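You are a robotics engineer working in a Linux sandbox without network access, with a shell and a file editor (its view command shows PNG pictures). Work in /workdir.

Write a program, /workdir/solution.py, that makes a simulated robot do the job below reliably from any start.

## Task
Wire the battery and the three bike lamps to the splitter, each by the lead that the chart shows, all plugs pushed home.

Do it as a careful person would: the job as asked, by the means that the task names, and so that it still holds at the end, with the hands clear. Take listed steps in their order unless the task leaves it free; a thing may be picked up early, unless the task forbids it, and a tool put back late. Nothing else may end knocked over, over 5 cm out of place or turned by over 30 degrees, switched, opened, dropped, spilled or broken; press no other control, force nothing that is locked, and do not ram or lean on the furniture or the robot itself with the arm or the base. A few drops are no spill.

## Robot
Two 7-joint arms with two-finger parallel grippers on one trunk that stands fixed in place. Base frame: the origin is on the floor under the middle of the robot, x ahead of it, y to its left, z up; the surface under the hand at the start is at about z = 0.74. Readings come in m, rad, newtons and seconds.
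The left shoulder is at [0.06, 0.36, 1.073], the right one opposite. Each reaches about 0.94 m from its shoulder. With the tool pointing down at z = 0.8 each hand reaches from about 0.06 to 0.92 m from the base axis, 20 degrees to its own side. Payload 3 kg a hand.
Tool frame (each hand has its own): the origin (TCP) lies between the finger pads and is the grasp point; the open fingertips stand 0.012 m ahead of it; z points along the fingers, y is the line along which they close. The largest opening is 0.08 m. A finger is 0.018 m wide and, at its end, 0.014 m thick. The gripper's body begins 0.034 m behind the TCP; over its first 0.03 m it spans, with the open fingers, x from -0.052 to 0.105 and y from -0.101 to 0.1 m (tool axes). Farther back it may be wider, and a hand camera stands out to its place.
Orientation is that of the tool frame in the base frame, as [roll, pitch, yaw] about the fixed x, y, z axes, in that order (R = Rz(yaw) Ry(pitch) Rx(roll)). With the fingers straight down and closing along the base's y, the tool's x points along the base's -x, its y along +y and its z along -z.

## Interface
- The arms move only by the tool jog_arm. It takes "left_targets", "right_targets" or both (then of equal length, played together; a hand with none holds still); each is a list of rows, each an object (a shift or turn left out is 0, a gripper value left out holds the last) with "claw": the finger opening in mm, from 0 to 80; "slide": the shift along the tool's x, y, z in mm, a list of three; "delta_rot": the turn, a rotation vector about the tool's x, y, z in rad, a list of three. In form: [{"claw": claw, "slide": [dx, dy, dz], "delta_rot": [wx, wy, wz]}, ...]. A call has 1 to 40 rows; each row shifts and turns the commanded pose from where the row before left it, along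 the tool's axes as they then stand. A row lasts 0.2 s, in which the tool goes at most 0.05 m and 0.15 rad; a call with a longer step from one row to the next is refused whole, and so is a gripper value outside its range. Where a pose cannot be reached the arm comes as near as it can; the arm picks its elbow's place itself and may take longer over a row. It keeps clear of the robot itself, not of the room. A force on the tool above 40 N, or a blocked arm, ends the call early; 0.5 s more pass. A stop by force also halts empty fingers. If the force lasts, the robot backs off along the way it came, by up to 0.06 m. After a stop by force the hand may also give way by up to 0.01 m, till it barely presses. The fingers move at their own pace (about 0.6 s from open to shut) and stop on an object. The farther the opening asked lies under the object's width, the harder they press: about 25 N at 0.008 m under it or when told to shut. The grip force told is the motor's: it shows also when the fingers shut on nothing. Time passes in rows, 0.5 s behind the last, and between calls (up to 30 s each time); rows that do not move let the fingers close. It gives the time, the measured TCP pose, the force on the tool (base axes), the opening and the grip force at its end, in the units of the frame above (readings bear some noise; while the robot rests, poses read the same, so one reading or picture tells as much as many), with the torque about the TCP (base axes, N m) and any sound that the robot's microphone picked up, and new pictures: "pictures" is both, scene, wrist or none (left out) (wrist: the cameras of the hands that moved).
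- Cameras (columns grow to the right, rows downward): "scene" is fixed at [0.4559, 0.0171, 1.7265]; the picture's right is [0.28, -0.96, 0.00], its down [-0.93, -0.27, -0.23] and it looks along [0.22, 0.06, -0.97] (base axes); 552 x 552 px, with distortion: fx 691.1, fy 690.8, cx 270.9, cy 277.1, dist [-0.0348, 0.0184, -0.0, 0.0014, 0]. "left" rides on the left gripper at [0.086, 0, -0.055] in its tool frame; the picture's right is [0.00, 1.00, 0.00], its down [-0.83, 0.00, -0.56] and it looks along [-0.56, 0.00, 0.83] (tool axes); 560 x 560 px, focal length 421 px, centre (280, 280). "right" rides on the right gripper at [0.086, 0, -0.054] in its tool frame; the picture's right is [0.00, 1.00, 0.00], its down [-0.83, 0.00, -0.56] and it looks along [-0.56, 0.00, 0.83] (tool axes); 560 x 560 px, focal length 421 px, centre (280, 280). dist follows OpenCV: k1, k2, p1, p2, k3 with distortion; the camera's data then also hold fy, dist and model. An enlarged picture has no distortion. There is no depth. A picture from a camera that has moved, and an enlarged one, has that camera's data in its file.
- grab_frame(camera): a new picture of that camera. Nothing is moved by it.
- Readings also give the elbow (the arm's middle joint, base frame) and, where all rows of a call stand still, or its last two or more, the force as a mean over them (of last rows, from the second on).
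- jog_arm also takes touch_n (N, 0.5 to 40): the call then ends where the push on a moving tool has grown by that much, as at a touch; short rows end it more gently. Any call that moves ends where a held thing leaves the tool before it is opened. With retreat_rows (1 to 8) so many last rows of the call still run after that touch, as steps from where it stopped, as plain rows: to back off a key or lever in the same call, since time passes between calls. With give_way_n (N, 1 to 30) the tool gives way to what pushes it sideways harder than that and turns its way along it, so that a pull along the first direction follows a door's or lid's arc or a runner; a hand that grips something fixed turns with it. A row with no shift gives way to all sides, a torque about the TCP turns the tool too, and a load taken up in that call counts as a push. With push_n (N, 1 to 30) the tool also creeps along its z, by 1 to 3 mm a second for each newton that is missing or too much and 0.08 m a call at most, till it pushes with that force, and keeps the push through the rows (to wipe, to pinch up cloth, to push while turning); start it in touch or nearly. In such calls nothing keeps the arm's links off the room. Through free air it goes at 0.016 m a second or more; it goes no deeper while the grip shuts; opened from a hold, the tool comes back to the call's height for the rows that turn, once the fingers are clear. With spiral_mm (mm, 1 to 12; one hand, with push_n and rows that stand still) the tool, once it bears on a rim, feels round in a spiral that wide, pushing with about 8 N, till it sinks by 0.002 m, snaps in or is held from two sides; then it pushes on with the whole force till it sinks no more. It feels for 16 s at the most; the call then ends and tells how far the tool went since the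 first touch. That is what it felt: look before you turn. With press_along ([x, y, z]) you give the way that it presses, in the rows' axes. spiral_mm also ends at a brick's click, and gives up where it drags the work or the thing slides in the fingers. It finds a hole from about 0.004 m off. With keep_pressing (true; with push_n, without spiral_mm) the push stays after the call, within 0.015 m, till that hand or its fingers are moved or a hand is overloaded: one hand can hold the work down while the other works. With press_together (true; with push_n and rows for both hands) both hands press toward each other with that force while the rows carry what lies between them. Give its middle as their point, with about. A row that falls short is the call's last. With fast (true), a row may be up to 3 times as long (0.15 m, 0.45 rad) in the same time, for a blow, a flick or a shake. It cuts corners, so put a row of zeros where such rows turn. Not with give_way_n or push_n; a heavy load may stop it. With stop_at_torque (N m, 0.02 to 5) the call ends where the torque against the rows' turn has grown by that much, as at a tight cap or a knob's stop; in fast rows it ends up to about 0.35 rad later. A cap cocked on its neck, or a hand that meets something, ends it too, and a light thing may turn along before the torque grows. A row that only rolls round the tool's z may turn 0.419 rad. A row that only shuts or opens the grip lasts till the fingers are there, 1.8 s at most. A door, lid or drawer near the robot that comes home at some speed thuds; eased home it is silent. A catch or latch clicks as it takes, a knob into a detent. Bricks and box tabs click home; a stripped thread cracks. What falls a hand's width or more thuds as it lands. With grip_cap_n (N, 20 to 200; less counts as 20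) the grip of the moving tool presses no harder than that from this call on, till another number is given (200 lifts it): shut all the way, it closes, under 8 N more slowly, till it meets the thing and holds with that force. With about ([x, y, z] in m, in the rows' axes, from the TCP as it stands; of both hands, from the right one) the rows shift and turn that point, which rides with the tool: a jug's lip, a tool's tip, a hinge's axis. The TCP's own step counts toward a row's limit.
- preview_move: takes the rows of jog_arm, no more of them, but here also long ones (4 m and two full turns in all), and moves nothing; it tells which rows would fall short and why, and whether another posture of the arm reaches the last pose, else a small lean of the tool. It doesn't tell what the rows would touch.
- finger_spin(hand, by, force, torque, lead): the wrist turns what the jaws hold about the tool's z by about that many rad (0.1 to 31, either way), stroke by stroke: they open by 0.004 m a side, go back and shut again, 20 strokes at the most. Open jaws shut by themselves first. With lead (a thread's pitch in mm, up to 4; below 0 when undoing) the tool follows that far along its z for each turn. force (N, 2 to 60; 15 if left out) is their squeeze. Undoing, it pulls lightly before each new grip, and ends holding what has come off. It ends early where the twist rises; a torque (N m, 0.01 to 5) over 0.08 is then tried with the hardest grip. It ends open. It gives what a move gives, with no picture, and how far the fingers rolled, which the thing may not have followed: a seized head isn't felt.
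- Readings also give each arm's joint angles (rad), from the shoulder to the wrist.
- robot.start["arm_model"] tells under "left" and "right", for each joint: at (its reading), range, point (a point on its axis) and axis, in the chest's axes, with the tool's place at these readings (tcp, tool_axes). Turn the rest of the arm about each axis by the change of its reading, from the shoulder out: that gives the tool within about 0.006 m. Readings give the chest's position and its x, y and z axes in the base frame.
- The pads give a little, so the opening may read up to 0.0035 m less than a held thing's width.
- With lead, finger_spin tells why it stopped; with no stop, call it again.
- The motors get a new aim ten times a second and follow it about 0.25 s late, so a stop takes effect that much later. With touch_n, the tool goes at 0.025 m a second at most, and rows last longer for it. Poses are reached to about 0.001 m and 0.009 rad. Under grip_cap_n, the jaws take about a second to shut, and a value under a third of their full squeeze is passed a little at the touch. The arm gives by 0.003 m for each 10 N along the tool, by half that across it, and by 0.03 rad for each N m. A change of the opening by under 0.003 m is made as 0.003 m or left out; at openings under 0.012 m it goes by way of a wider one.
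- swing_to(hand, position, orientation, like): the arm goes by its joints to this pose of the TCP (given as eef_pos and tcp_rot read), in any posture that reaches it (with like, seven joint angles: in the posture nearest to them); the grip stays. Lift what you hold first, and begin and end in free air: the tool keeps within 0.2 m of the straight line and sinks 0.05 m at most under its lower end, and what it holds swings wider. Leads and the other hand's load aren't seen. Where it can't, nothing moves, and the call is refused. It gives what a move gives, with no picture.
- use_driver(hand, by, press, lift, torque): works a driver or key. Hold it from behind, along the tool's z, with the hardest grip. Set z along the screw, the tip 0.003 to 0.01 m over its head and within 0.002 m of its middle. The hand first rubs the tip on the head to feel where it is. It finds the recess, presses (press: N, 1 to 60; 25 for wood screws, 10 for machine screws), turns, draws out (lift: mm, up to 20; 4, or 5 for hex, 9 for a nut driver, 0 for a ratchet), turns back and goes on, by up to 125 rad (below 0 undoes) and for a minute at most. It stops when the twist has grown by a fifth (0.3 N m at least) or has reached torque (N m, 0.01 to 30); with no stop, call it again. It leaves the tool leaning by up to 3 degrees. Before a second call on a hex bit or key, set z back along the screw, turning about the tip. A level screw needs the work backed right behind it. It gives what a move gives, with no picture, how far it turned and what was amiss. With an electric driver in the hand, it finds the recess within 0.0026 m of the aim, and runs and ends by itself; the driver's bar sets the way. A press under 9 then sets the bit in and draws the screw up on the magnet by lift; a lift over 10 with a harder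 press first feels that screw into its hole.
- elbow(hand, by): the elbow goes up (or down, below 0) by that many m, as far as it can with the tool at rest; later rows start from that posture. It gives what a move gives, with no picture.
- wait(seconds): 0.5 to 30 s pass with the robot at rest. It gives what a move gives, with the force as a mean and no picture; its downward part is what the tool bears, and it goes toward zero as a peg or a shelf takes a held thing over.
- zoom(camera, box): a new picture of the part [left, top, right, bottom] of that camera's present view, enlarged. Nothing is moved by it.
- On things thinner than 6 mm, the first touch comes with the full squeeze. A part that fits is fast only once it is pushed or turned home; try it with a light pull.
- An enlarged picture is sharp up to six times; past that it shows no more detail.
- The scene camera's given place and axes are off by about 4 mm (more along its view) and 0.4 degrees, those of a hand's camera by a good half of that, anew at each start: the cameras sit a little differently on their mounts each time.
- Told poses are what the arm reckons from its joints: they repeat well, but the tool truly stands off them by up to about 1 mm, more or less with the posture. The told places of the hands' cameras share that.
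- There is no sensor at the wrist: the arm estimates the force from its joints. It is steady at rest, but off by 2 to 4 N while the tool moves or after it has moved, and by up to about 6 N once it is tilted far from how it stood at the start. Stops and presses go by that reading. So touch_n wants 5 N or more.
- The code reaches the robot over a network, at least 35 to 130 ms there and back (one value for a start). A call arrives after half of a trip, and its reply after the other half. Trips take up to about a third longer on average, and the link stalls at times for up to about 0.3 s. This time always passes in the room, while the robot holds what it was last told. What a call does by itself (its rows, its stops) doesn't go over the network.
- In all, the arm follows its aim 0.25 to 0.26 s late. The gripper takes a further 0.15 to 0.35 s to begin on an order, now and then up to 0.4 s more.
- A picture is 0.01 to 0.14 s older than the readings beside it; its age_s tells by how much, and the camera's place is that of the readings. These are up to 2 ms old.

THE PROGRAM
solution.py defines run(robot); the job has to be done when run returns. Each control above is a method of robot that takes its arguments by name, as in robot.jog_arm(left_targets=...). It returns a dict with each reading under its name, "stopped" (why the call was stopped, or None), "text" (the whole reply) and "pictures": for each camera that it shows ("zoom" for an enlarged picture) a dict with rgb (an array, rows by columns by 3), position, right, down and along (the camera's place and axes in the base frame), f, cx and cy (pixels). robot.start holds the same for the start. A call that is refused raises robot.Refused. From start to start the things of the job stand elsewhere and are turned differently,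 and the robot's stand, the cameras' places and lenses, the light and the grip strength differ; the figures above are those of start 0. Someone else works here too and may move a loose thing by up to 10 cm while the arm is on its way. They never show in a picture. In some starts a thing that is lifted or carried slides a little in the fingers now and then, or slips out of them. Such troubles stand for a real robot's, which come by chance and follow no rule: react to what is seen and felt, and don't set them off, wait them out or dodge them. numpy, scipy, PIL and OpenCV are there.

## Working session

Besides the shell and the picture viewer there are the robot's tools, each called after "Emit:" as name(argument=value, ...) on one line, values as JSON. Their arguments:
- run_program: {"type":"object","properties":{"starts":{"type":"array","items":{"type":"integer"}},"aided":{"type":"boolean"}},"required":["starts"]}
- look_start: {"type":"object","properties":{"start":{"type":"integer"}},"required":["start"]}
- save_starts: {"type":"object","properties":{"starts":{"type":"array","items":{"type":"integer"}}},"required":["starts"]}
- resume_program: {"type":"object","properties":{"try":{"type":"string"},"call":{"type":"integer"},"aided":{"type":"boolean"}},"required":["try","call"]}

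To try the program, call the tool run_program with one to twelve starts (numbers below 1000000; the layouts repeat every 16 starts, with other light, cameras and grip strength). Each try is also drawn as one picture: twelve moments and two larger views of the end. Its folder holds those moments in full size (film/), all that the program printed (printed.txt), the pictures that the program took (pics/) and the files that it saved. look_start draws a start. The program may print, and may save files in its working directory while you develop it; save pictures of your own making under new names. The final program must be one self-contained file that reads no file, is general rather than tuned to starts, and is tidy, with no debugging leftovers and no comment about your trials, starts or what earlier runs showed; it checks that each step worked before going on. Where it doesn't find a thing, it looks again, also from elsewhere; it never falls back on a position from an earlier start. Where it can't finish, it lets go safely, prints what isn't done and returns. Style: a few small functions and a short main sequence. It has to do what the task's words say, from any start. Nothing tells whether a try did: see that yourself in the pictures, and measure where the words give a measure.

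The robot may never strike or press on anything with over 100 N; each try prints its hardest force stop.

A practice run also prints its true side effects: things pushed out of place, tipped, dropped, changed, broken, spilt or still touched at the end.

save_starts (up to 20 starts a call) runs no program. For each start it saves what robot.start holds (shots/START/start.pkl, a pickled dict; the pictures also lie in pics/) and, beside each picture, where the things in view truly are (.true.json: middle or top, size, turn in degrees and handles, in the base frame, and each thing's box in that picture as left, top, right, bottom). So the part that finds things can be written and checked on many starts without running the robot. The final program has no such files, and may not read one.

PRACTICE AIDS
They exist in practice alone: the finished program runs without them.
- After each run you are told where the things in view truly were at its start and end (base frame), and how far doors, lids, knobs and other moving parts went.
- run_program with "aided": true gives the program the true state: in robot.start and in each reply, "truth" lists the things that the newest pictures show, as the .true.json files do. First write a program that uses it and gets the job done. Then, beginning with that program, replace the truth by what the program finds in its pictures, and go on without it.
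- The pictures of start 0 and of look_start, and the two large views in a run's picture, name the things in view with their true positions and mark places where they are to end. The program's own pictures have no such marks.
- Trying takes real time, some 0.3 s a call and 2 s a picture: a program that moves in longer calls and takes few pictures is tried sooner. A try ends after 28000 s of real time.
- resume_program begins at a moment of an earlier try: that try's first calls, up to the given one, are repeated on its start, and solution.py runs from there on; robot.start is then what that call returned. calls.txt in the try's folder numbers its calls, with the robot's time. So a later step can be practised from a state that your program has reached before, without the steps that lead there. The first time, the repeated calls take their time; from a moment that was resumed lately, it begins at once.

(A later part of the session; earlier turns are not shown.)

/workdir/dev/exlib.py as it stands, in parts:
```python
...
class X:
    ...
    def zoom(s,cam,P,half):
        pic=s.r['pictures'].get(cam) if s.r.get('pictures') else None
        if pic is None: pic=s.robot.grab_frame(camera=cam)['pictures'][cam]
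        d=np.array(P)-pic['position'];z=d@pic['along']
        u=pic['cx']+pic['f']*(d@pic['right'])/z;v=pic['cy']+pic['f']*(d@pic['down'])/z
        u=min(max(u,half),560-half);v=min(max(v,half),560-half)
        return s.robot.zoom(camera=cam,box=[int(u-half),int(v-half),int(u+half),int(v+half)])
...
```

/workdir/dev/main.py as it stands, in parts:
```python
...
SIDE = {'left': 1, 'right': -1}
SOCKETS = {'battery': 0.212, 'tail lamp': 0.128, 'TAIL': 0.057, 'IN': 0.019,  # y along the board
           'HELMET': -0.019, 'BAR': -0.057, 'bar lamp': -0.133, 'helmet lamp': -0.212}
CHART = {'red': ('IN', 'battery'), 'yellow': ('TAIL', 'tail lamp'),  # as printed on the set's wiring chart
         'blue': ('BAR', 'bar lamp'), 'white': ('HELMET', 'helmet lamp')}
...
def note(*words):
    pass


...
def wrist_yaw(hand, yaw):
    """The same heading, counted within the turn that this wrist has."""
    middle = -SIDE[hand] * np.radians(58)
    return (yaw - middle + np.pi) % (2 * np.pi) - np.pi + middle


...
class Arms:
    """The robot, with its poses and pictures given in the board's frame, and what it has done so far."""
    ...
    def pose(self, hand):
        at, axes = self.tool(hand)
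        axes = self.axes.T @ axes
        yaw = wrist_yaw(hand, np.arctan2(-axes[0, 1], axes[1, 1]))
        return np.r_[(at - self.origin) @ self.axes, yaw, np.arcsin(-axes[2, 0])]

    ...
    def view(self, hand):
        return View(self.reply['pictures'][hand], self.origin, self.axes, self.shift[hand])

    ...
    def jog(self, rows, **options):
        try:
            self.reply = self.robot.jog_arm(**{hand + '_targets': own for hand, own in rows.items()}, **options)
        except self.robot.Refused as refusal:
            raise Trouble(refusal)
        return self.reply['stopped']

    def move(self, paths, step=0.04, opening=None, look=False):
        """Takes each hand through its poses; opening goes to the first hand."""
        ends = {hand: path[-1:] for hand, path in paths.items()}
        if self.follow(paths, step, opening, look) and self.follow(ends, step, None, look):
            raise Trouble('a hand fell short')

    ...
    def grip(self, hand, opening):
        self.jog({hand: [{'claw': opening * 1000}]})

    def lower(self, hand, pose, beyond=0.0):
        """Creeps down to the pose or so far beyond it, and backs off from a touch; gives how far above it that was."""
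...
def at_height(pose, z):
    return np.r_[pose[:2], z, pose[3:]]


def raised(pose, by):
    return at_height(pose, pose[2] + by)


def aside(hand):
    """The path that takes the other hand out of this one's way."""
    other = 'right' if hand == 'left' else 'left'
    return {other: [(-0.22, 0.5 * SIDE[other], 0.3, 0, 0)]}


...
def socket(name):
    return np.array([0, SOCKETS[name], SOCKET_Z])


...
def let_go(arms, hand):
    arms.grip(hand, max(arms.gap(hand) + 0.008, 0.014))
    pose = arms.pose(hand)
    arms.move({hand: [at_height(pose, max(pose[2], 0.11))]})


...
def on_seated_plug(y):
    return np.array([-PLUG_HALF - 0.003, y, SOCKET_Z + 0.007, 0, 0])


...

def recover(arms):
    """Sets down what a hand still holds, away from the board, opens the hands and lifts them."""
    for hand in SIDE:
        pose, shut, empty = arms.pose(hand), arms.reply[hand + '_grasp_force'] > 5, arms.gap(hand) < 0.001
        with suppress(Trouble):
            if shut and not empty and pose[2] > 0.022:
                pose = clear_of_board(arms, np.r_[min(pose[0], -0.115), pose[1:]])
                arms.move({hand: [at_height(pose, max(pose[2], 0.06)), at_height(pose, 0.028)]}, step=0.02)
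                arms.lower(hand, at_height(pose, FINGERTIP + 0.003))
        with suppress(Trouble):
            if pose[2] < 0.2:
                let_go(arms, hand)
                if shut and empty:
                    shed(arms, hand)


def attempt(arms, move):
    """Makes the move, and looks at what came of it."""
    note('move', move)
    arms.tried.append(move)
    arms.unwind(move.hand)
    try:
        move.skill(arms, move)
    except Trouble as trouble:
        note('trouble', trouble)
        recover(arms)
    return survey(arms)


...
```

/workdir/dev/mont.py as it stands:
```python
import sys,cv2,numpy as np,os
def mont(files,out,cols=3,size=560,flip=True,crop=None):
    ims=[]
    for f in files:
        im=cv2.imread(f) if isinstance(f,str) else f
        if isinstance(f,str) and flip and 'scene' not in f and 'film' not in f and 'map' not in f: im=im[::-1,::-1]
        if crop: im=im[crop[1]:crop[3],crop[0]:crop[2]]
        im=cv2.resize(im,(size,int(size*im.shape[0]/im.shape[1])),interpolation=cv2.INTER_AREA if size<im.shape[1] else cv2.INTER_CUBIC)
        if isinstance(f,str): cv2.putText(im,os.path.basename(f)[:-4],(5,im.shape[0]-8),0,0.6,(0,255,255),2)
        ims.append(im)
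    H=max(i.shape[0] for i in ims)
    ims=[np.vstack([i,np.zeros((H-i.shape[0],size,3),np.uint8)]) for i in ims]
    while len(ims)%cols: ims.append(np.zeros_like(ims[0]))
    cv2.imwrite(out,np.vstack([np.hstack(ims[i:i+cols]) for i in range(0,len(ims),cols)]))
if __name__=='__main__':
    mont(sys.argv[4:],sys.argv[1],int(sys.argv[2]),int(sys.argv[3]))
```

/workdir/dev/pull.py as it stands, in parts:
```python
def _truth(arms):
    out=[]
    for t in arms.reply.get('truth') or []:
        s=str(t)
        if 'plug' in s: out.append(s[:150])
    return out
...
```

```bash
cd /workdir && cat > dev/gap98.py <<'EOF'

def _side(arms, hand, name, label):
    y = SOCKETS[name]
    yaw = wrist_yaw(hand, -np.pi / 2 * SIDE[hand])
    p = np.array([-0.003, y - 0.03 * SIDE[hand], 0.11, yaw, 0])
    arms.move({hand: [at_height(arms.pose(hand), 0.15), at_height(p, 0.15), p], **aside(hand)}, opening=0.07, look=True)
    v = arms.view(hand); loc = (socket(name) - (0.005, 0, 0) - v.eye) @ v.axes.T; c = v.centre + v.f * loc[:2] / loc[2]
    z = arms.robot.zoom(camera=hand, box=[int(c[0] - 46), int(c[1] - 46), int(c[0] + 46), int(c[1] + 46)])
    cv2.imwrite(f'gap_{label}.png', z['pictures']['zoom']['rgb'][..., ::-1])
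    print(label, [(t['centre'], t['yaw'], t['tilt']) for t in arms.reply.get('truth') or [] if 'plug' in t['name'] and abs(t['centre'][1] - y - arms.origin[1]) < 0.01])
def _run(robot):
    arms = Arms(robot); arms.origin = np.array([0.612, -0.0207, 0.740])
    for name in ('helmet lamp', 'bar lamp', 'BAR', 'HELMET'):
        _side(arms, 'right', name, name.replace(' ', '_'))
    for name in ('battery', 'tail lamp', 'TAIL', 'IN'):
        _side(arms, 'left', name, name.replace(' ', '_'))
EOF
cat dev/main.py dev/dbg.py dev/gap98.py > solution.py && python -c "import ast;ast.parse(open('solution.py').read())"
```

```text
(no output)
```

Emit:
resume_program(try="036_start98", call=296, aided=true)

```text
start 98: the program ran to its end; ended at 684 s after 16 calls; force stops 0; side effects: none; picture: runs/037_start98/film.png
truly, at the start (base frame, m): blue lead middle [0.577, -0.023, 0.744]; blue plug middle [0.57, 0.179, 0.747], turned 1.0 degrees; blue plug middle [0.58, -0.225, 0.746], turned -179.0 degrees; red lead middle [0.563, 0.044, 0.743]; red plug middle [0.595, 0.243, 0.746], turned -8.0 degrees; red plug middle [0.535, -0.156, 0.746], turned 171.0 degrees; white lead middle [0.482, -0.076, 0.744]; white plug middle [0.442, 0.12, 0.746], turned 7.0 degrees; white plug middle [0.518, -0.274, 0.746], turned -170.0 degrees; yellow lead middle [0.496, 0.034, 0.743]; yellow plug middle [0.507, 0.235, 0.746], turned -5.0 degrees; yellow plug middle [0.473, -0.167, 0.746], turned 172.0 degrees; pedal platform middle [0.627, 0.41, 0.81], turned -90.0 degrees; wiring chart middle [0.831, 0.003, 0.873], turned -91.0 degrees
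truly, at the end (base frame, m): blue lead middle [0.494, -0.116, 0.765]; blue plug middle [0.599, -0.077, 0.782], turned 90.0 degrees; blue plug middle [0.599, -0.153, 0.782], turned 76.0 degrees; red lead middle [0.503, 0.094, 0.761]; red plug middle [0.599, -0.001, 0.782], turned -90.0 degrees; white lead middle [0.501, -0.134, 0.771]; white plug middle [0.599, -0.039, 0.782], turned -90.0 degrees; white plug middle [0.599, -0.232, 0.782], turned -90.0 degrees; yellow lead middle [0.495, 0.064, 0.762]; yellow plug middle [0.599, 0.037, 0.782], turned -89.0 degrees; wiring chart middle [0.831, 0.003, 0.873], turned -91.0 degrees; orange t-shirt middle [0.527, -0.628, 0.742], its own corners (two of the hem, then the upper outer ends) [[0.759, -0.794, 0.742], [0.759, -0.461, 0.742], [0.412, -0.375, 0.743], [0.412, -0.88, 0.743]], the middle of its top edge [0.324, -0.628, 0.742], 100% lying open
helmet_lamp [([0.599, -0.232, 0.782], -90.0, 90)]
bar_lamp [([0.599, -0.153, 0.782], 76.0, 89)]
BAR [([0.599, -0.077, 0.782], 90.0, 89)]
HELMET [([0.599, -0.039, 0.782], -90.0, 90)]
battery [([0.599, 0.192, 0.782], -89.0, 90)]
tail_lamp [([0.599, 0.108, 0.782], -89.0, 90)]
TAIL [([0.599, 0.037, 0.782], -89.0, 90)]
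IN [([0.599, -0.001, 0.782], -90.0, 90)]
```

```bash
cd /workdir && cp dev/final_v3.py solution.py && ls runs/037_start98 && python dev/mont.py /tmp/gap98.png 4 320 runs/037_start98/gap_*.png; ls runs/037_start98/gap_*
```

```text
calls.txt
film
film.png
gap_BAR.png
gap_HELMET.png
gap_IN.png
gap_TAIL.png
gap_bar_lamp.png
gap_battery.png
gap_helmet_lamp.png
gap_tail_lamp.png
log.pkl
pics
printed.txt
solution.py
runs/037_start98/gap_BAR.png
runs/037_start98/gap_HELMET.png
runs/037_start98/gap_IN.png
runs/037_start98/gap_TAIL.png
runs/037_start98/gap_bar_lamp.png
runs/037_start98/gap_battery.png
runs/037_start98/gap_helmet_lamp.png
runs/037_start98/gap_tail_lamp.png
```

View /tmp/gap98.png

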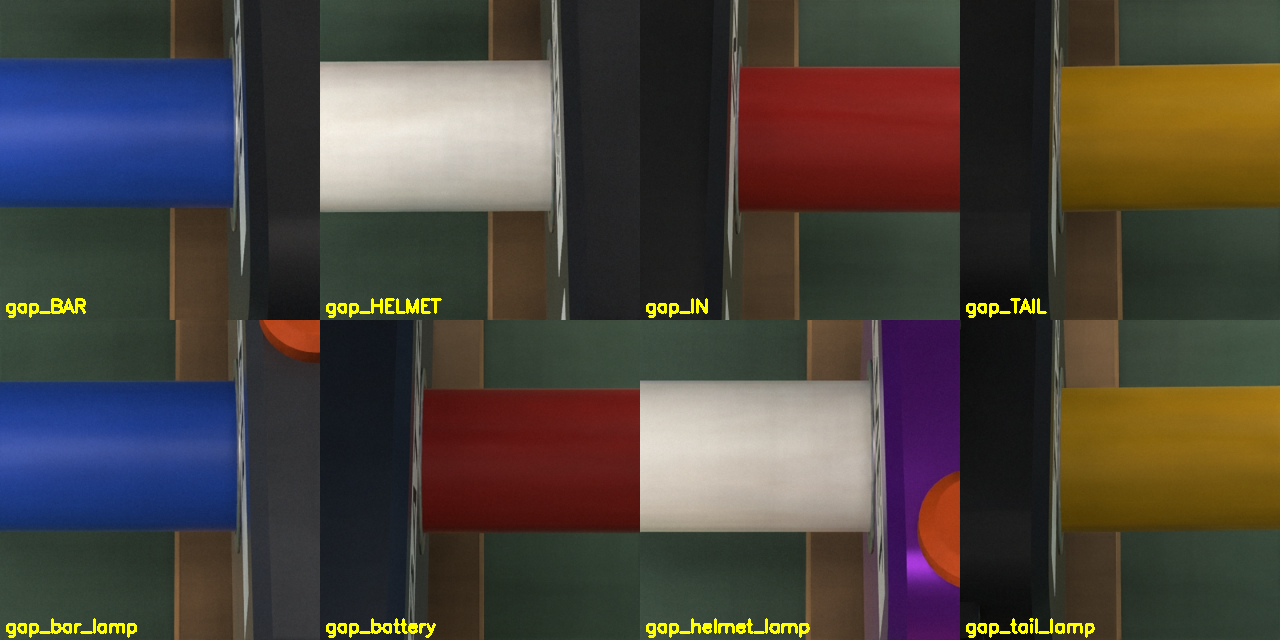

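```bash
cd /workdir && cat > dev/gapall.py <<'EOF'

def _side(arms, hand, name, label):
    y = SOCKETS[name]
    yaw = wrist_yaw(hand, -np.pi / 2 * SIDE[hand])
    p = np.array([-0.003, y - 0.03 * SIDE[hand], 0.11, yaw, 0])
    arms.move({hand: [at_height(arms.pose(hand), 0.15), at_height(p, 0.15), p], **aside(hand)}, opening=0.07, look=True)
    v = arms.view(hand); loc = (socket(name) - (0.005, 0, 0) - v.eye) @ v.axes.T; c = v.centre + v.f * loc[:2] / loc[2]
    z = arms.robot.zoom(camera=hand, box=[int(c[0] - 46), int(c[1] - 46), int(c[0] + 46), int(c[1] + 46)])
    cv2.imwrite(f'gap_{label}.png', z['pictures']['zoom']['rgb'][..., ::-1])
def _run(robot):
    arms = Arms(robot)
    plugs = [t for t in robot.start['truth'] if 'plug' in t['name']]
    ys = np.array([t['centre'][1] - SOCKETS[n] for t in plugs for n in CHART[t['name'].split()[0]]])
    y0 = ys[np.argmax([(abs(ys - y) < 0.003).sum() for y in ys])]
    arms.origin = np.array([np.median([t['centre'][0] for t in plugs]) + 0.013, y0, 0.740])
    for hand, names in (('right', ('helmet lamp', 'bar lamp', 'BAR', 'HELMET')), ('left', ('battery', 'tail lamp', 'TAIL', 'IN'))):
        for name in names:
            with suppress(Trouble):
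                _side(arms, hand, name, name.replace(' ', '_'))
EOF
cat dev/main.py dev/dbg.py dev/gapall.py > solution.py; tail -1 runs/036_start85/calls.txt; tail -1 runs/036_start90/calls.txt; tail -1 runs/036_start91/calls.txt
```

```text
268 592.4 s jog_arm
260 590.2 s jog_arm
273 625.5 s jog_arm
```

View /workdir/runs/036_start91/film.png

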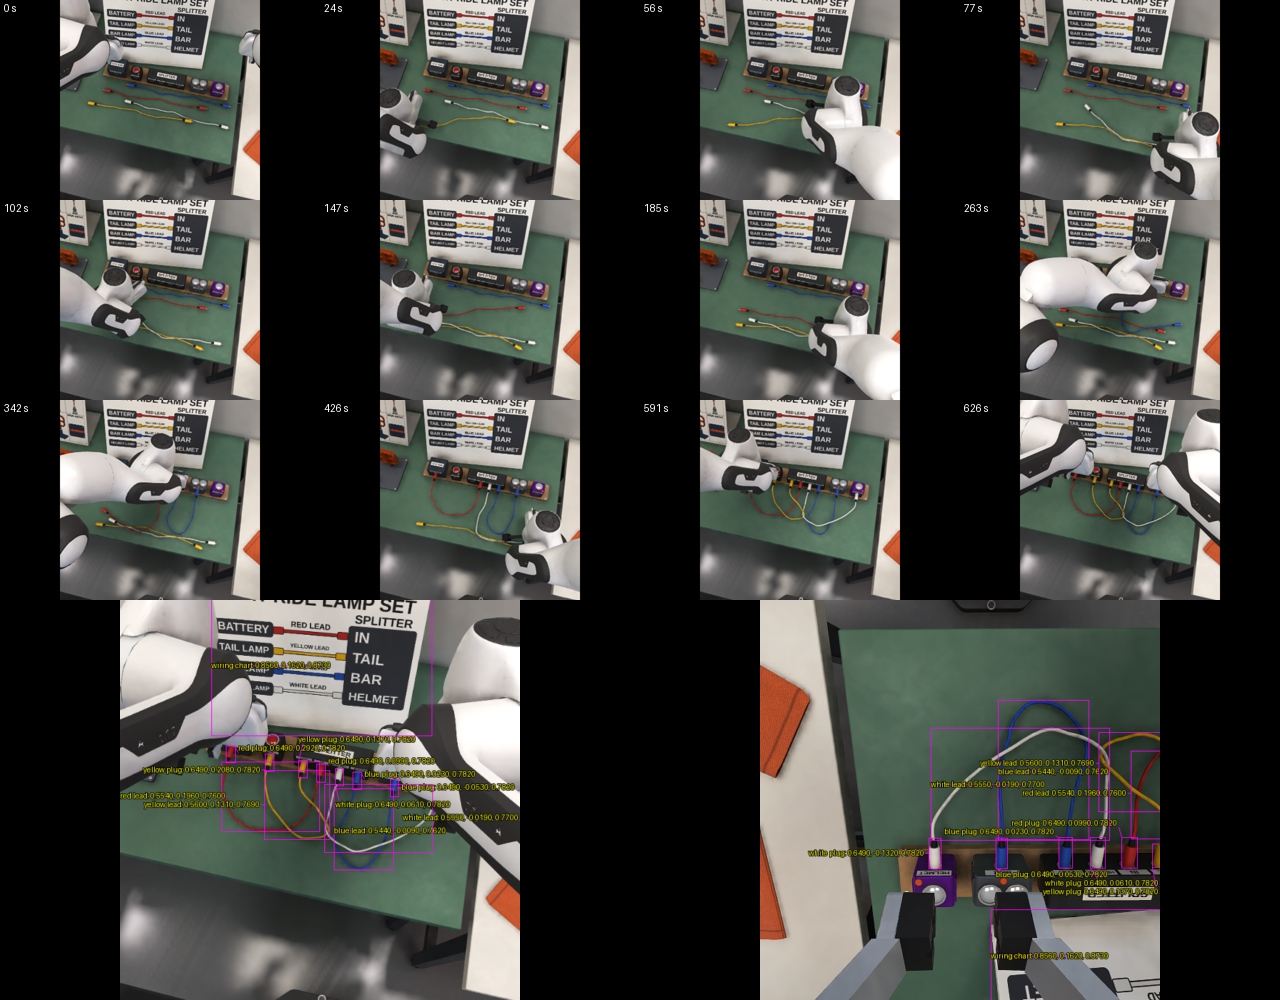

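Emit:
resume_program(try="036_start85", call=268, aided=true)

```text
start 85: the program ran to its end; ended at 614 s after 16 calls; force stops 0; side effects: none; picture: runs/038_start85/film.png
truly, at the start (base frame, m): blue lead middle [0.739, 0.11, 0.743]; blue plug middle [0.732, 0.311, 0.746], turned 2.0 degrees; blue plug middle [0.745, -0.092, 0.746], turned -178.0 degrees; red lead middle [0.708, 0.199, 0.743]; red plug middle [0.714, 0.401, 0.746], turned -1.0 degrees; red plug middle [0.704, -0.003, 0.746], turned 179.0 degrees; white lead middle [0.626, 0.017, 0.743]; white plug middle [0.647, 0.218, 0.746], turned -6.0 degrees; white plug middle [0.605, -0.183, 0.746], turned 173.0 degrees; yellow lead middle [0.609, 0.126, 0.743]; yellow plug middle [0.623, 0.327, 0.746], turned -3.0 degrees; yellow plug middle [0.562, -0.069, 0.746], turned 156.0 degrees; pedal platform middle [0.777, 0.51, 0.81], turned -90.0 degrees; spindle nut middle [0.694, 0.54, 0.763], turned -90.0 degrees; wiring chart middle [0.971, 0.072, 0.873], turned -89.0 degrees
truly, at the end (base frame, m): blue lead middle [0.644, -0.008, 0.762]; blue plug middle [0.749, 0.023, 0.782], turned -90.0 degrees; blue plug middle [0.749, -0.053, 0.782], turned -90.0 degrees; red lead middle [0.653, 0.196, 0.76]; red plug middle [0.748, 0.292, 0.781], turned -92.0 degrees; red plug middle [0.749, 0.099, 0.782], turned -90.0 degrees; white lead middle [0.652, -0.035, 0.767]; white plug middle [0.749, 0.061, 0.782], turned -90.0 degrees; white plug middle [0.749, -0.132, 0.782], turned -90.0 degrees; yellow lead middle [0.645, 0.166, 0.762]; yellow plug middle [0.749, 0.208, 0.782], turned -90.0 degrees; yellow plug middle [0.749, 0.137, 0.782], turned -90.0 degrees; wiring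 chart middle [0.971, 0.072, 0.873], turned -89.0 degrees; orange t-shirt middle [0.677, -0.528, 0.742], its own corners (two of the hem, then the upper outer ends) [[0.909, -0.694, 0.742], [0.909, -0.361, 0.742], [0.562, -0.275, 0.743], [0.562, -0.78, 0.743]], the middle of its top edge [0.474, -0.528, 0.742], 100% lying open; pedal platform middle [0.777, 0.51, 0.81], turned -90.0 degrees
```

Emit:
resume_program(try="036_start90", call=260, aided=true)

```text
start 90: the program ran to its end; ended at 611 s after 16 calls; force stops 0; side effects: none; picture: runs/039_start90/film.png
truly, at the start (base frame, m): blue lead middle [0.555, -0.108, 0.743]; blue plug middle [0.559, 0.094, 0.746], turned -1.0 degrees; blue plug middle [0.55, -0.31, 0.746], turned 179.0 degrees; red lead middle [0.54, 0.008, 0.743]; red plug middle [0.554, 0.209, 0.746], turned -4.0 degrees; red plug middle [0.527, -0.193, 0.746], turned 176.0 degrees; white lead middle [0.499, -0.119, 0.743]; white plug middle [0.495, 0.083, 0.746], turned 1.0 degrees; white plug middle [0.504, -0.321, 0.746], turned -179.0 degrees; yellow lead middle [0.464, 0.025, 0.743]; yellow plug middle [0.498, 0.224, 0.746], turned -10.0 degrees; yellow plug middle [0.43, -0.174, 0.746], turned 170.0 degrees; wiring chart middle [0.81, -0.036, 0.873], turned -96.0 degrees; pedal platform middle [0.627, 0.36, 0.81], turned -90.0 degrees; spindle nut middle [0.544, 0.39, 0.763], turned -90.0 degrees
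truly, at the end (base frame, m): blue lead middle [0.494, -0.158, 0.762]; blue plug middle [0.599, -0.127, 0.782], turned -90.0 degrees; blue plug middle [0.599, -0.203, 0.782], turned -90.0 degrees; red lead middle [0.503, 0.046, 0.76]; red plug middle [0.599, 0.142, 0.782], turned -89.0 degrees; red plug middle [0.599, -0.051, 0.782], turned -90.0 degrees; white lead middle [0.502, -0.186, 0.767]; white plug middle [0.599, -0.089, 0.782], turned -90.0 degrees; white plug middle [0.599, -0.282, 0.782], turned -90.0 degrees; yellow lead middle [0.495, 0.014, 0.761]; yellow plug middle [0.598, 0.058, 0.781], turned -90.0 degrees; yellow plug middle [0.599, -0.013, 0.782], turned -90.0 degrees; wiring chart middle [0.81, -0.036, 0.873], turned -96.0 degrees; orange t-shirt middle [0.527, -0.678, 0.742], its own corners (two of the hem, then the upper outer ends) [[0.759, -0.844, 0.742], [0.759, -0.511, 0.742], [0.412, -0.425, 0.743], [0.412, -0.93, 0.743]], the middle of its top edge [0.324, -0.678, 0.742], 100% lying open; pedal platform middle [0.627, 0.36, 0.81], turned -90.0 degrees
```

```bash
cd /workdir && cp dev/final_v3.py solution.py && python dev/mont.py /tmp/gap85.png 4 320 runs/038_start85/gap_*.png runs/039_start90/gap_*.png; cat dev/build.py
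```

```text
# final build: main.py without the notes
import re
s=open('dev/main.py').read()
s=s.replace("def note(*words):\n    pass\n\n\n","")
s=re.sub(r"(?m)^ +note\(.*\)\n","",s)
assert 'note' not in s
open('solution.py','w').write(s); compile(s,'solution.py','exec')
```

View /tmp/gap85.png

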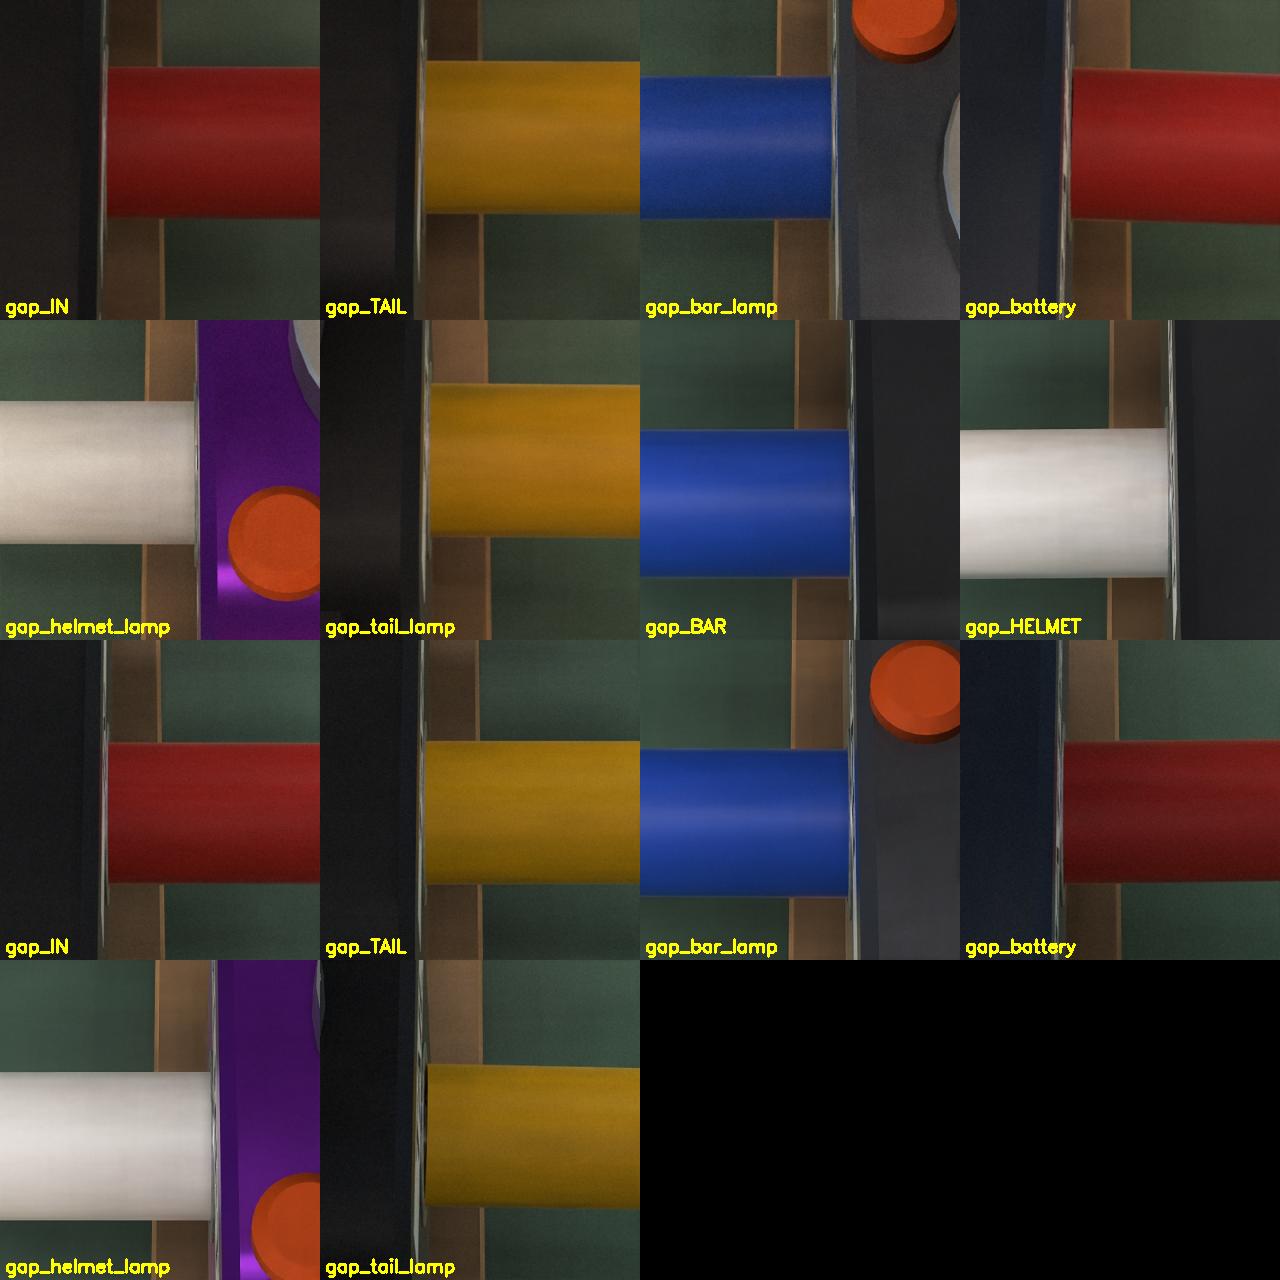

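```bash
cd /workdir && python - <<'EOF'
import cv2, numpy as np
ims=[]
for f in ('runs/039_start90/gap_tail_lamp.png','runs/039_start90/gap_TAIL.png','runs/038_start85/gap_battery.png'):
    im=cv2.imread(f); print(im.shape)
    h,w=im.shape[:2]
    c=im[int(h*.2):int(h*.85), int(w*.2):int(w*.52)]
    c=(255*(c/255.)**0.6).astype(np.uint8)
    ims.append(cv2.resize(c,None,fx=2.2,fy=2.2,interpolation=cv2.INTER_CUBIC))
cv2.imwrite('/tmp/g.png',np.hstack(ims))
EOF
sed -n 1,200p dev/calls.py | head -40
```

```text
(560, 560, 3)
(560, 560, 3)
(560, 560, 3)
import sys,pickle,re,numpy as np
from scipy.spatial.transform import Rotation as R
np.set_printoptions(precision=1,suppress=True,linewidth=200)
d=sys.argv[1]; D=pickle.load(open(d+'/log.pkl','rb')); L=D['log']
def pose(r,h):
    e=R.from_matrix(D['axes'].T@R.from_euler('xyz',r[h+'_tcp_rot']).as_matrix()@np.diag([-1,1,-1])).as_rotvec()
    return np.r_[(np.array(r[h+'_eef_pos'])-D['origin'])@D['axes']*1000,np.degrees(e)]
for i in range(int(sys.argv[2])-1,int(sys.argv[3])):
    n,kw,r=L[i]
    hs=[h for h in('left','right') if h+'_targets' in kw]
    h=hs[0] if hs else 'left'
    rows=kw.get(h+'_targets',[])
    tot=np.sum([x.get('slide',[0,0,0]) for x in rows],axis=0) if rows else 0
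    print(i+1,'%.1f'%r['t'],h[0],len(rows),tot,{k:v for k,v in kw.items() if 'targets' not in k},pose(r,h),'F',np.array(r[h+'_force']),'gap %.1f'%(r[h+'_finger_gap']*1000),'gf',r[h+'_grasp_force'],str(r['stopped'])[:int(sys.argv[4]) if len(sys.argv)>4 else 60],'SNAP' if 'snap' in r['text'] else '')
```

View /tmp/g.png

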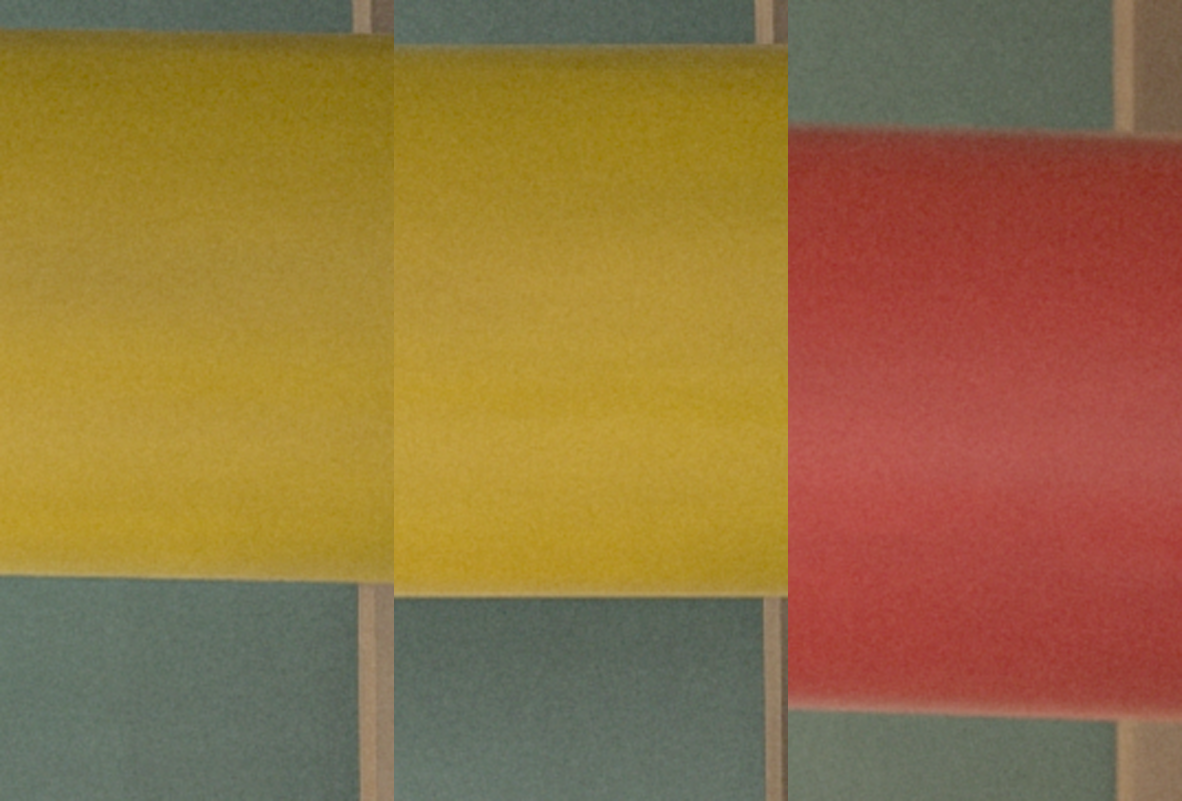

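```bash
cd /workdir && python - <<'EOF'
import cv2, numpy as np
ims=[]
for f in ('runs/039_start90/gap_tail_lamp.png','runs/039_start90/gap_TAIL.png','runs/038_start85/gap_battery.png'):
    im=cv2.imread(f)
    h,w=im.shape[:2]
    c=im[int(h*.15):int(h*.85), int(w*.52):int(w*.8)]
    c=(255*(c/255.)**0.6).astype(np.uint8)
    ims.append(cv2.resize(c,None,fx=2,fy=2,interpolation=cv2.INTER_CUBIC))
cv2.imwrite('/tmp/g.png',np.hstack(ims))
EOF
```

```text
(no output)
```

View /tmp/g.png

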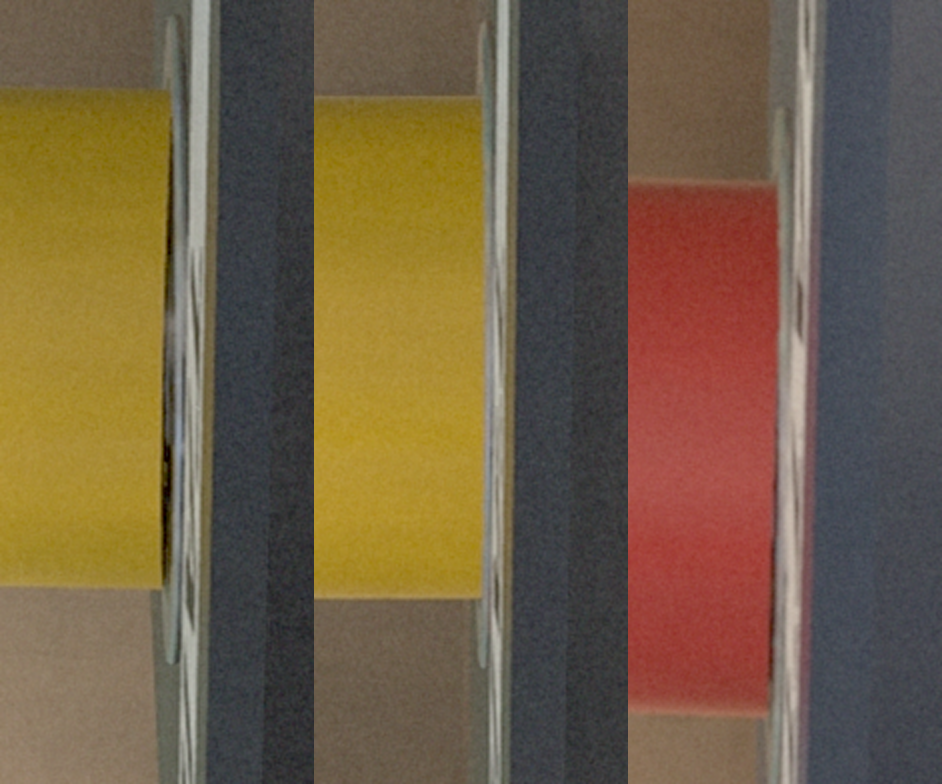

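```bash
cd /workdir && python - <<'EOF'
s=open('dev/gapall.py').read()
s=s[:s.index("    for hand, names in")]
s=s.replace("def _run(robot):",'''def _truth(arms, name):
    return [(t['centre'], t['yaw'], t['tilt']) for t in arms.reply.get('truth') or [] if 'plug' in t['name'] and abs(t['centre'][1] - SOCKETS[name] - arms.origin[1]) < 0.01]
def _pull(arms, hand, name):
    pose = on_seated_plug(SOCKETS[name] - 0.0003)
    arms.move({hand: [at_height(pose, 0.12), raised(pose, 0.03)], **aside(hand)}, opening=0.02); arms.lower(hand, pose); arms.grip(hand, 0)
    arms.jog({hand: [{}] * 3}, pictures='wrist'); start = arms.pose(hand); f0 = np.array(arms.reply[hand + '_force'])
    note(name, 'start', f0, _truth(arms, name))
    for k in range(12):
        arms.jog({hand: [{'slide': [0.5, 0, 0]}] + [{}] * 3}, pictures='wrist')
        note(name, k, (arms.pose(hand) - start)[:3] * 1000, np.array(arms.reply[hand + '_force']) - f0, _truth(arms, name), arms.reply.get('heard'))
    let_go(arms, hand)
def _run(robot):''')
s+='''    _pull(arms, 'left', 'tail lamp'); _pull(arms, 'left', 'battery'); _pull(arms, 'left', 'TAIL')
'''
open('dev/pull90.py','w').write(s)
EOF
cat dev/main.py dev/dbg.py dev/pull90.py > solution.py
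```

```text
(no output)
```

Emit:
resume_program(try="036_start90", call=260, aided=true)

```text
start 90: the program ran to its end; ended at 674 s after 54 calls; force stops 0; side effects: none; picture: runs/040_start90/film.png
truly, at the start (base frame, m): blue lead middle [0.555, -0.108, 0.743]; blue plug middle [0.559, 0.094, 0.746], turned -1.0 degrees; blue plug middle [0.55, -0.31, 0.746], turned 179.0 degrees; red lead middle [0.54, 0.008, 0.743]; red plug middle [0.554, 0.209, 0.746], turned -4.0 degrees; red plug middle [0.527, -0.193, 0.746], turned 176.0 degrees; white lead middle [0.499, -0.119, 0.743]; white plug middle [0.495, 0.083, 0.746], turned 1.0 degrees; white plug middle [0.504, -0.321, 0.746], turned -179.0 degrees; yellow lead middle [0.464, 0.025, 0.743]; yellow plug middle [0.498, 0.224, 0.746], turned -10.0 degrees; yellow plug middle [0.43, -0.174, 0.746], turned 170.0 degrees; wiring chart middle [0.81, -0.036, 0.873], turned -96.0 degrees; pedal platform middle [0.627, 0.36, 0.81], turned -90.0 degrees; spindle nut middle [0.544, 0.39, 0.763], turned -90.0 degrees
truly, at the end (base frame, m): blue lead middle [0.494, -0.158, 0.762]; blue plug middle [0.599, -0.127, 0.782], turned -90.0 degrees; blue plug middle [0.599, -0.203, 0.782], turned -90.0 degrees; red lead middle [0.502, 0.046, 0.76]; red plug middle [0.595, 0.142, 0.782], turned -90.0 degrees; red plug middle [0.599, -0.051, 0.782], turned -90.0 degrees; white lead middle [0.502, -0.186, 0.767]; white plug middle [0.599, -0.089, 0.782], turned -90.0 degrees; white plug middle [0.599, -0.282, 0.782], turned -90.0 degrees; yellow lead middle [0.493, 0.014, 0.76]; yellow plug middle [0.596, 0.058, 0.781], turned -90.0 degrees; yellow plug middle [0.597, -0.013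, 0.782], turned -90.0 degrees; wiring chart middle [0.81, -0.036, 0.873], turned -96.0 degrees; orange t-shirt middle [0.527, -0.678, 0.742], its own corners (two of the hem, then the upper outer ends) [[0.759, -0.844, 0.742], [0.759, -0.511, 0.742], [0.412, -0.425, 0.743], [0.412, -0.93, 0.743]], the middle of its top edge [0.324, -0.678, 0.742], 100% lying open; pedal platform middle [0.627, 0.36, 0.81], turned -90.0 degrees; spindle nut middle [0.544, 0.39, 0.763], turned -90.0 degrees
```

```bash
cd /workdir && cp dev/final_v3.py solution.py; cat runs/040_start90/notes.txt
```

```text
[600s #4] tail lamp start [-0.2  2.1 -0.4] [([0.598, 0.058, 0.781], -90.0, 93)]
[601s #5] tail lamp 0 [0. 0. 0.] [-0.1  0.  -0.1] [([0.598, 0.058, 0.781], -90.0, 93)] None
[602s #6] tail lamp 1 [0.  0.1 0. ] [ 2.9 -1.  -0.1] [([0.598, 0.058, 0.781], -90.0, 93)] None
[604s #7] tail lamp 2 [0.  0.1 0. ] [ 2.9 -0.9 -0.1] [([0.598, 0.058, 0.781], -90.0, 93)] None
[605s #8] tail lamp 3 [0. 0. 0.] [ 4.9 -0.6 -0.1] [([0.598, 0.058, 0.781], -90.0, 93)] None
[606s #9] tail lamp 4 [0. 0. 0.] [ 5.  -0.5  0. ] [([0.598, 0.058, 0.781], -90.0, 93)] None
[608s #10] tail lamp 5 [-0.2  0.1  0. ] [ 8.4 -1.9 -0.1] [([0.598, 0.058, 0.781], -90.0, 93)] None
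[609s #11] tail lamp 6 [-0.2  0.1  0. ] [ 8.3 -1.9 -0.1] [([0.598, 0.058, 0.781], -90.0, 93)] None
[611s #12] tail lamp 7 [-1.   0.  -0.1] [ 9.3 -1.1 -0.4] [([0.597, 0.058, 0.781], -90.0, 93)] None
[612s #13] tail lamp 8 [-1.   0.  -0.1] [ 9.2 -1.1 -0.4] [([0.597, 0.058, 0.781], -90.0, 93)] None
[613s #14] tail lamp 9 [-1.7  0.1  0. ] [ 9.6 -1.3 -0.4] [([0.597, 0.058, 0.781], -90.0, 93)] None
[615s #15] tail lamp 10 [-1.7  0.1  0. ] [ 9.4 -1.2 -0.4] [([0.597, 0.058, 0.781], -90.0, 93)] None
[616s #16] tail lamp 11 [-2.4  0.1  0.2] [ 9.4 -1.2 -0.5] [([0.596, 0.058, 0.781], -90.0, 93)] None
[627s #22] battery start [-1.1  3.  -1.5] [([0.599, 0.142, 0.782], -90.0, 91)]
[629s #23] battery 0 [-0.1  0.   0. ] [ 3.5 -1.2 -0.1] [([0.599, 0.142, 0.782], -90.0, 91)] None
[630s #24] battery 1 [-0.1  0.   0. ] [ 3.7 -1.2 -0.1] [([0.599, 0.142, 0.782], -90.0, 91)] None
[632s #25] battery 2 [-0.1  0.   0. ] [ 6.1 -0.7 -0.2] [([0.599, 0.142, 0.782], -90.0, 91)] None
[633s #26] battery 3 [-0.1  0.   0. ] [ 6.1 -0.7 -0.1] [([0.599, 0.142, 0.782], -90.0, 91)] None
[634s #27] battery 4 [-0.7 -0.2 -0.1] [ 9.  -2.1  0. ] [([0.598, 0.142, 0.782], -90.0, 91)] None
[636s #28] battery 5 [-0.7 -0.2 -0.1] [ 9.  -2.1 -0.1] [([0.598, 0.142, 0.782], -90.0, 91)] None
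[637s #29] battery 6 [-0.7 -0.1 -0.1] [ 9.  -2.2  0. ] [([0.598, 0.142, 0.782], -90.0, 91)] None
[638s #30] battery 7 [-1.2  0.  -0.1] [ 9.3 -2.  -0.2] [([0.597, 0.142, 0.782], -90.0, 91)] None
[640s #31] battery 8 [-1.8 -0.2 -0.2] [ 9.4 -2.2 -0.2] [([0.597, 0.142, 0.782], -90.0, 91)] None
[641s #32] battery 9 [-2.8 -0.3  0. ] [ 9.7 -2.5 -0.3] [([0.596, 0.142, 0.782], -90.0, 91)] None
[643s #33] battery 10 [-3.4 -0.2 -0.1] [10.  -2.  -0.1] [([0.595, 0.142, 0.782], -90.0, 91)] None
[644s #34] battery 11 [-3.4 -0.2 -0.1] [10.  -2.  -0.1] [([0.595, 0.142, 0.782], -90.0, 91)] None
[655s #40] TAIL start [-0.2  2.1 -1. ] [([0.599, -0.013, 0.782], -90.0, 90)]
[656s #41] TAIL 0 [0. 0. 0.] [-0.1  0.1  0.1] [([0.599, -0.013, 0.782], -90.0, 90)] None
[658s #42] TAIL 1 [-0.1  0.   0. ] [ 3.6 -0.5  0. ] [([0.599, -0.013, 0.782], -90.0, 91)] None
[659s #43] TAIL 2 [-0.1  0.   0. ] [ 3.6 -0.5  0. ] [([0.599, -0.013, 0.782], -90.0, 91)] None
[661s #44] TAIL 3 [-0.1  0.   0. ] [ 7.3 -2.   0. ] [([0.599, -0.013, 0.782], -90.0, 91)] None
[662s #45] TAIL 4 [-0.1  0.1  0. ] [ 7.3 -2.1  0. ] [([0.599, -0.013, 0.782], -90.0, 91)] None
[663s #46] TAIL 5 [-0.1  0.   0. ] [ 9.2 -1.8  0. ] [([0.599, -0.013, 0.782], -90.0, 91)] None
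[665s #47] TAIL 6 [-0.1  0.   0. ] [ 9.1 -1.7 -0.1] [([0.599, -0.013, 0.782], -90.0, 91)] None
[666s #48] TAIL 7 [-0.1  0.1  0. ] [ 9.  -1.7 -0.1] [([0.599, -0.013, 0.782], -90.0, 91)] None
[668s #49] TAIL 8 [-1.6  0.   0. ] [ 9.9 -2.2 -0.1] [([0.597, -0.013, 0.782], -90.0, 91)] None
[669s #50] TAIL 9 [-1.6  0.   0. ] [ 9.8 -2.2 -0.1] [([0.597, -0.013, 0.782], -90.0, 91)] None
[670s #51] TAIL 10 [-2.4  0.   0.1] [ 9.4 -1.2 -0.2] [([0.597, -0.013, 0.782], -90.0, 91)] None
[672s #52] TAIL 11 [-2.4  0.   0.1] [ 9.3 -1.3 -0.1] [([0.597, -0.013, 0.782], -90.0, 91)] None
```

```bash
cd /workdir && grep -n -A12 "^def attempt" dev/main.py && python - <<'EOF'
s=open('dev/main.py').read()
i=s.index('def attempt'); j=s.index('        recover(arms)',i)
s=s[:j]+"        print('Trying again:', trouble)\n"+s[j:]
open('dev/main.py','w').write(s)
EOF
python dev/build.py && diff dev/final_v3.py solution.py; cp solution.py dev/final_v4.py; python -m pyflakes solution.py 2>&1 | head; awk 'length>120' solution.py | wc -l
```

```text
758:def attempt(arms, move):
759-    """Makes the move, and looks at what came of it."""
760-    note('move', move)
761-    arms.tried.append(move)
762-    arms.unwind(move.hand)
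763-    try:
764-        move.skill(arms, move)
765-    except Trouble as trouble:
766-        note('trouble', trouble)
767-        recover(arms)
768-    return survey(arms)
769-
770-
747a748
>         print('Trying again:', trouble)
python3.13: No module named pyflakes
0
```

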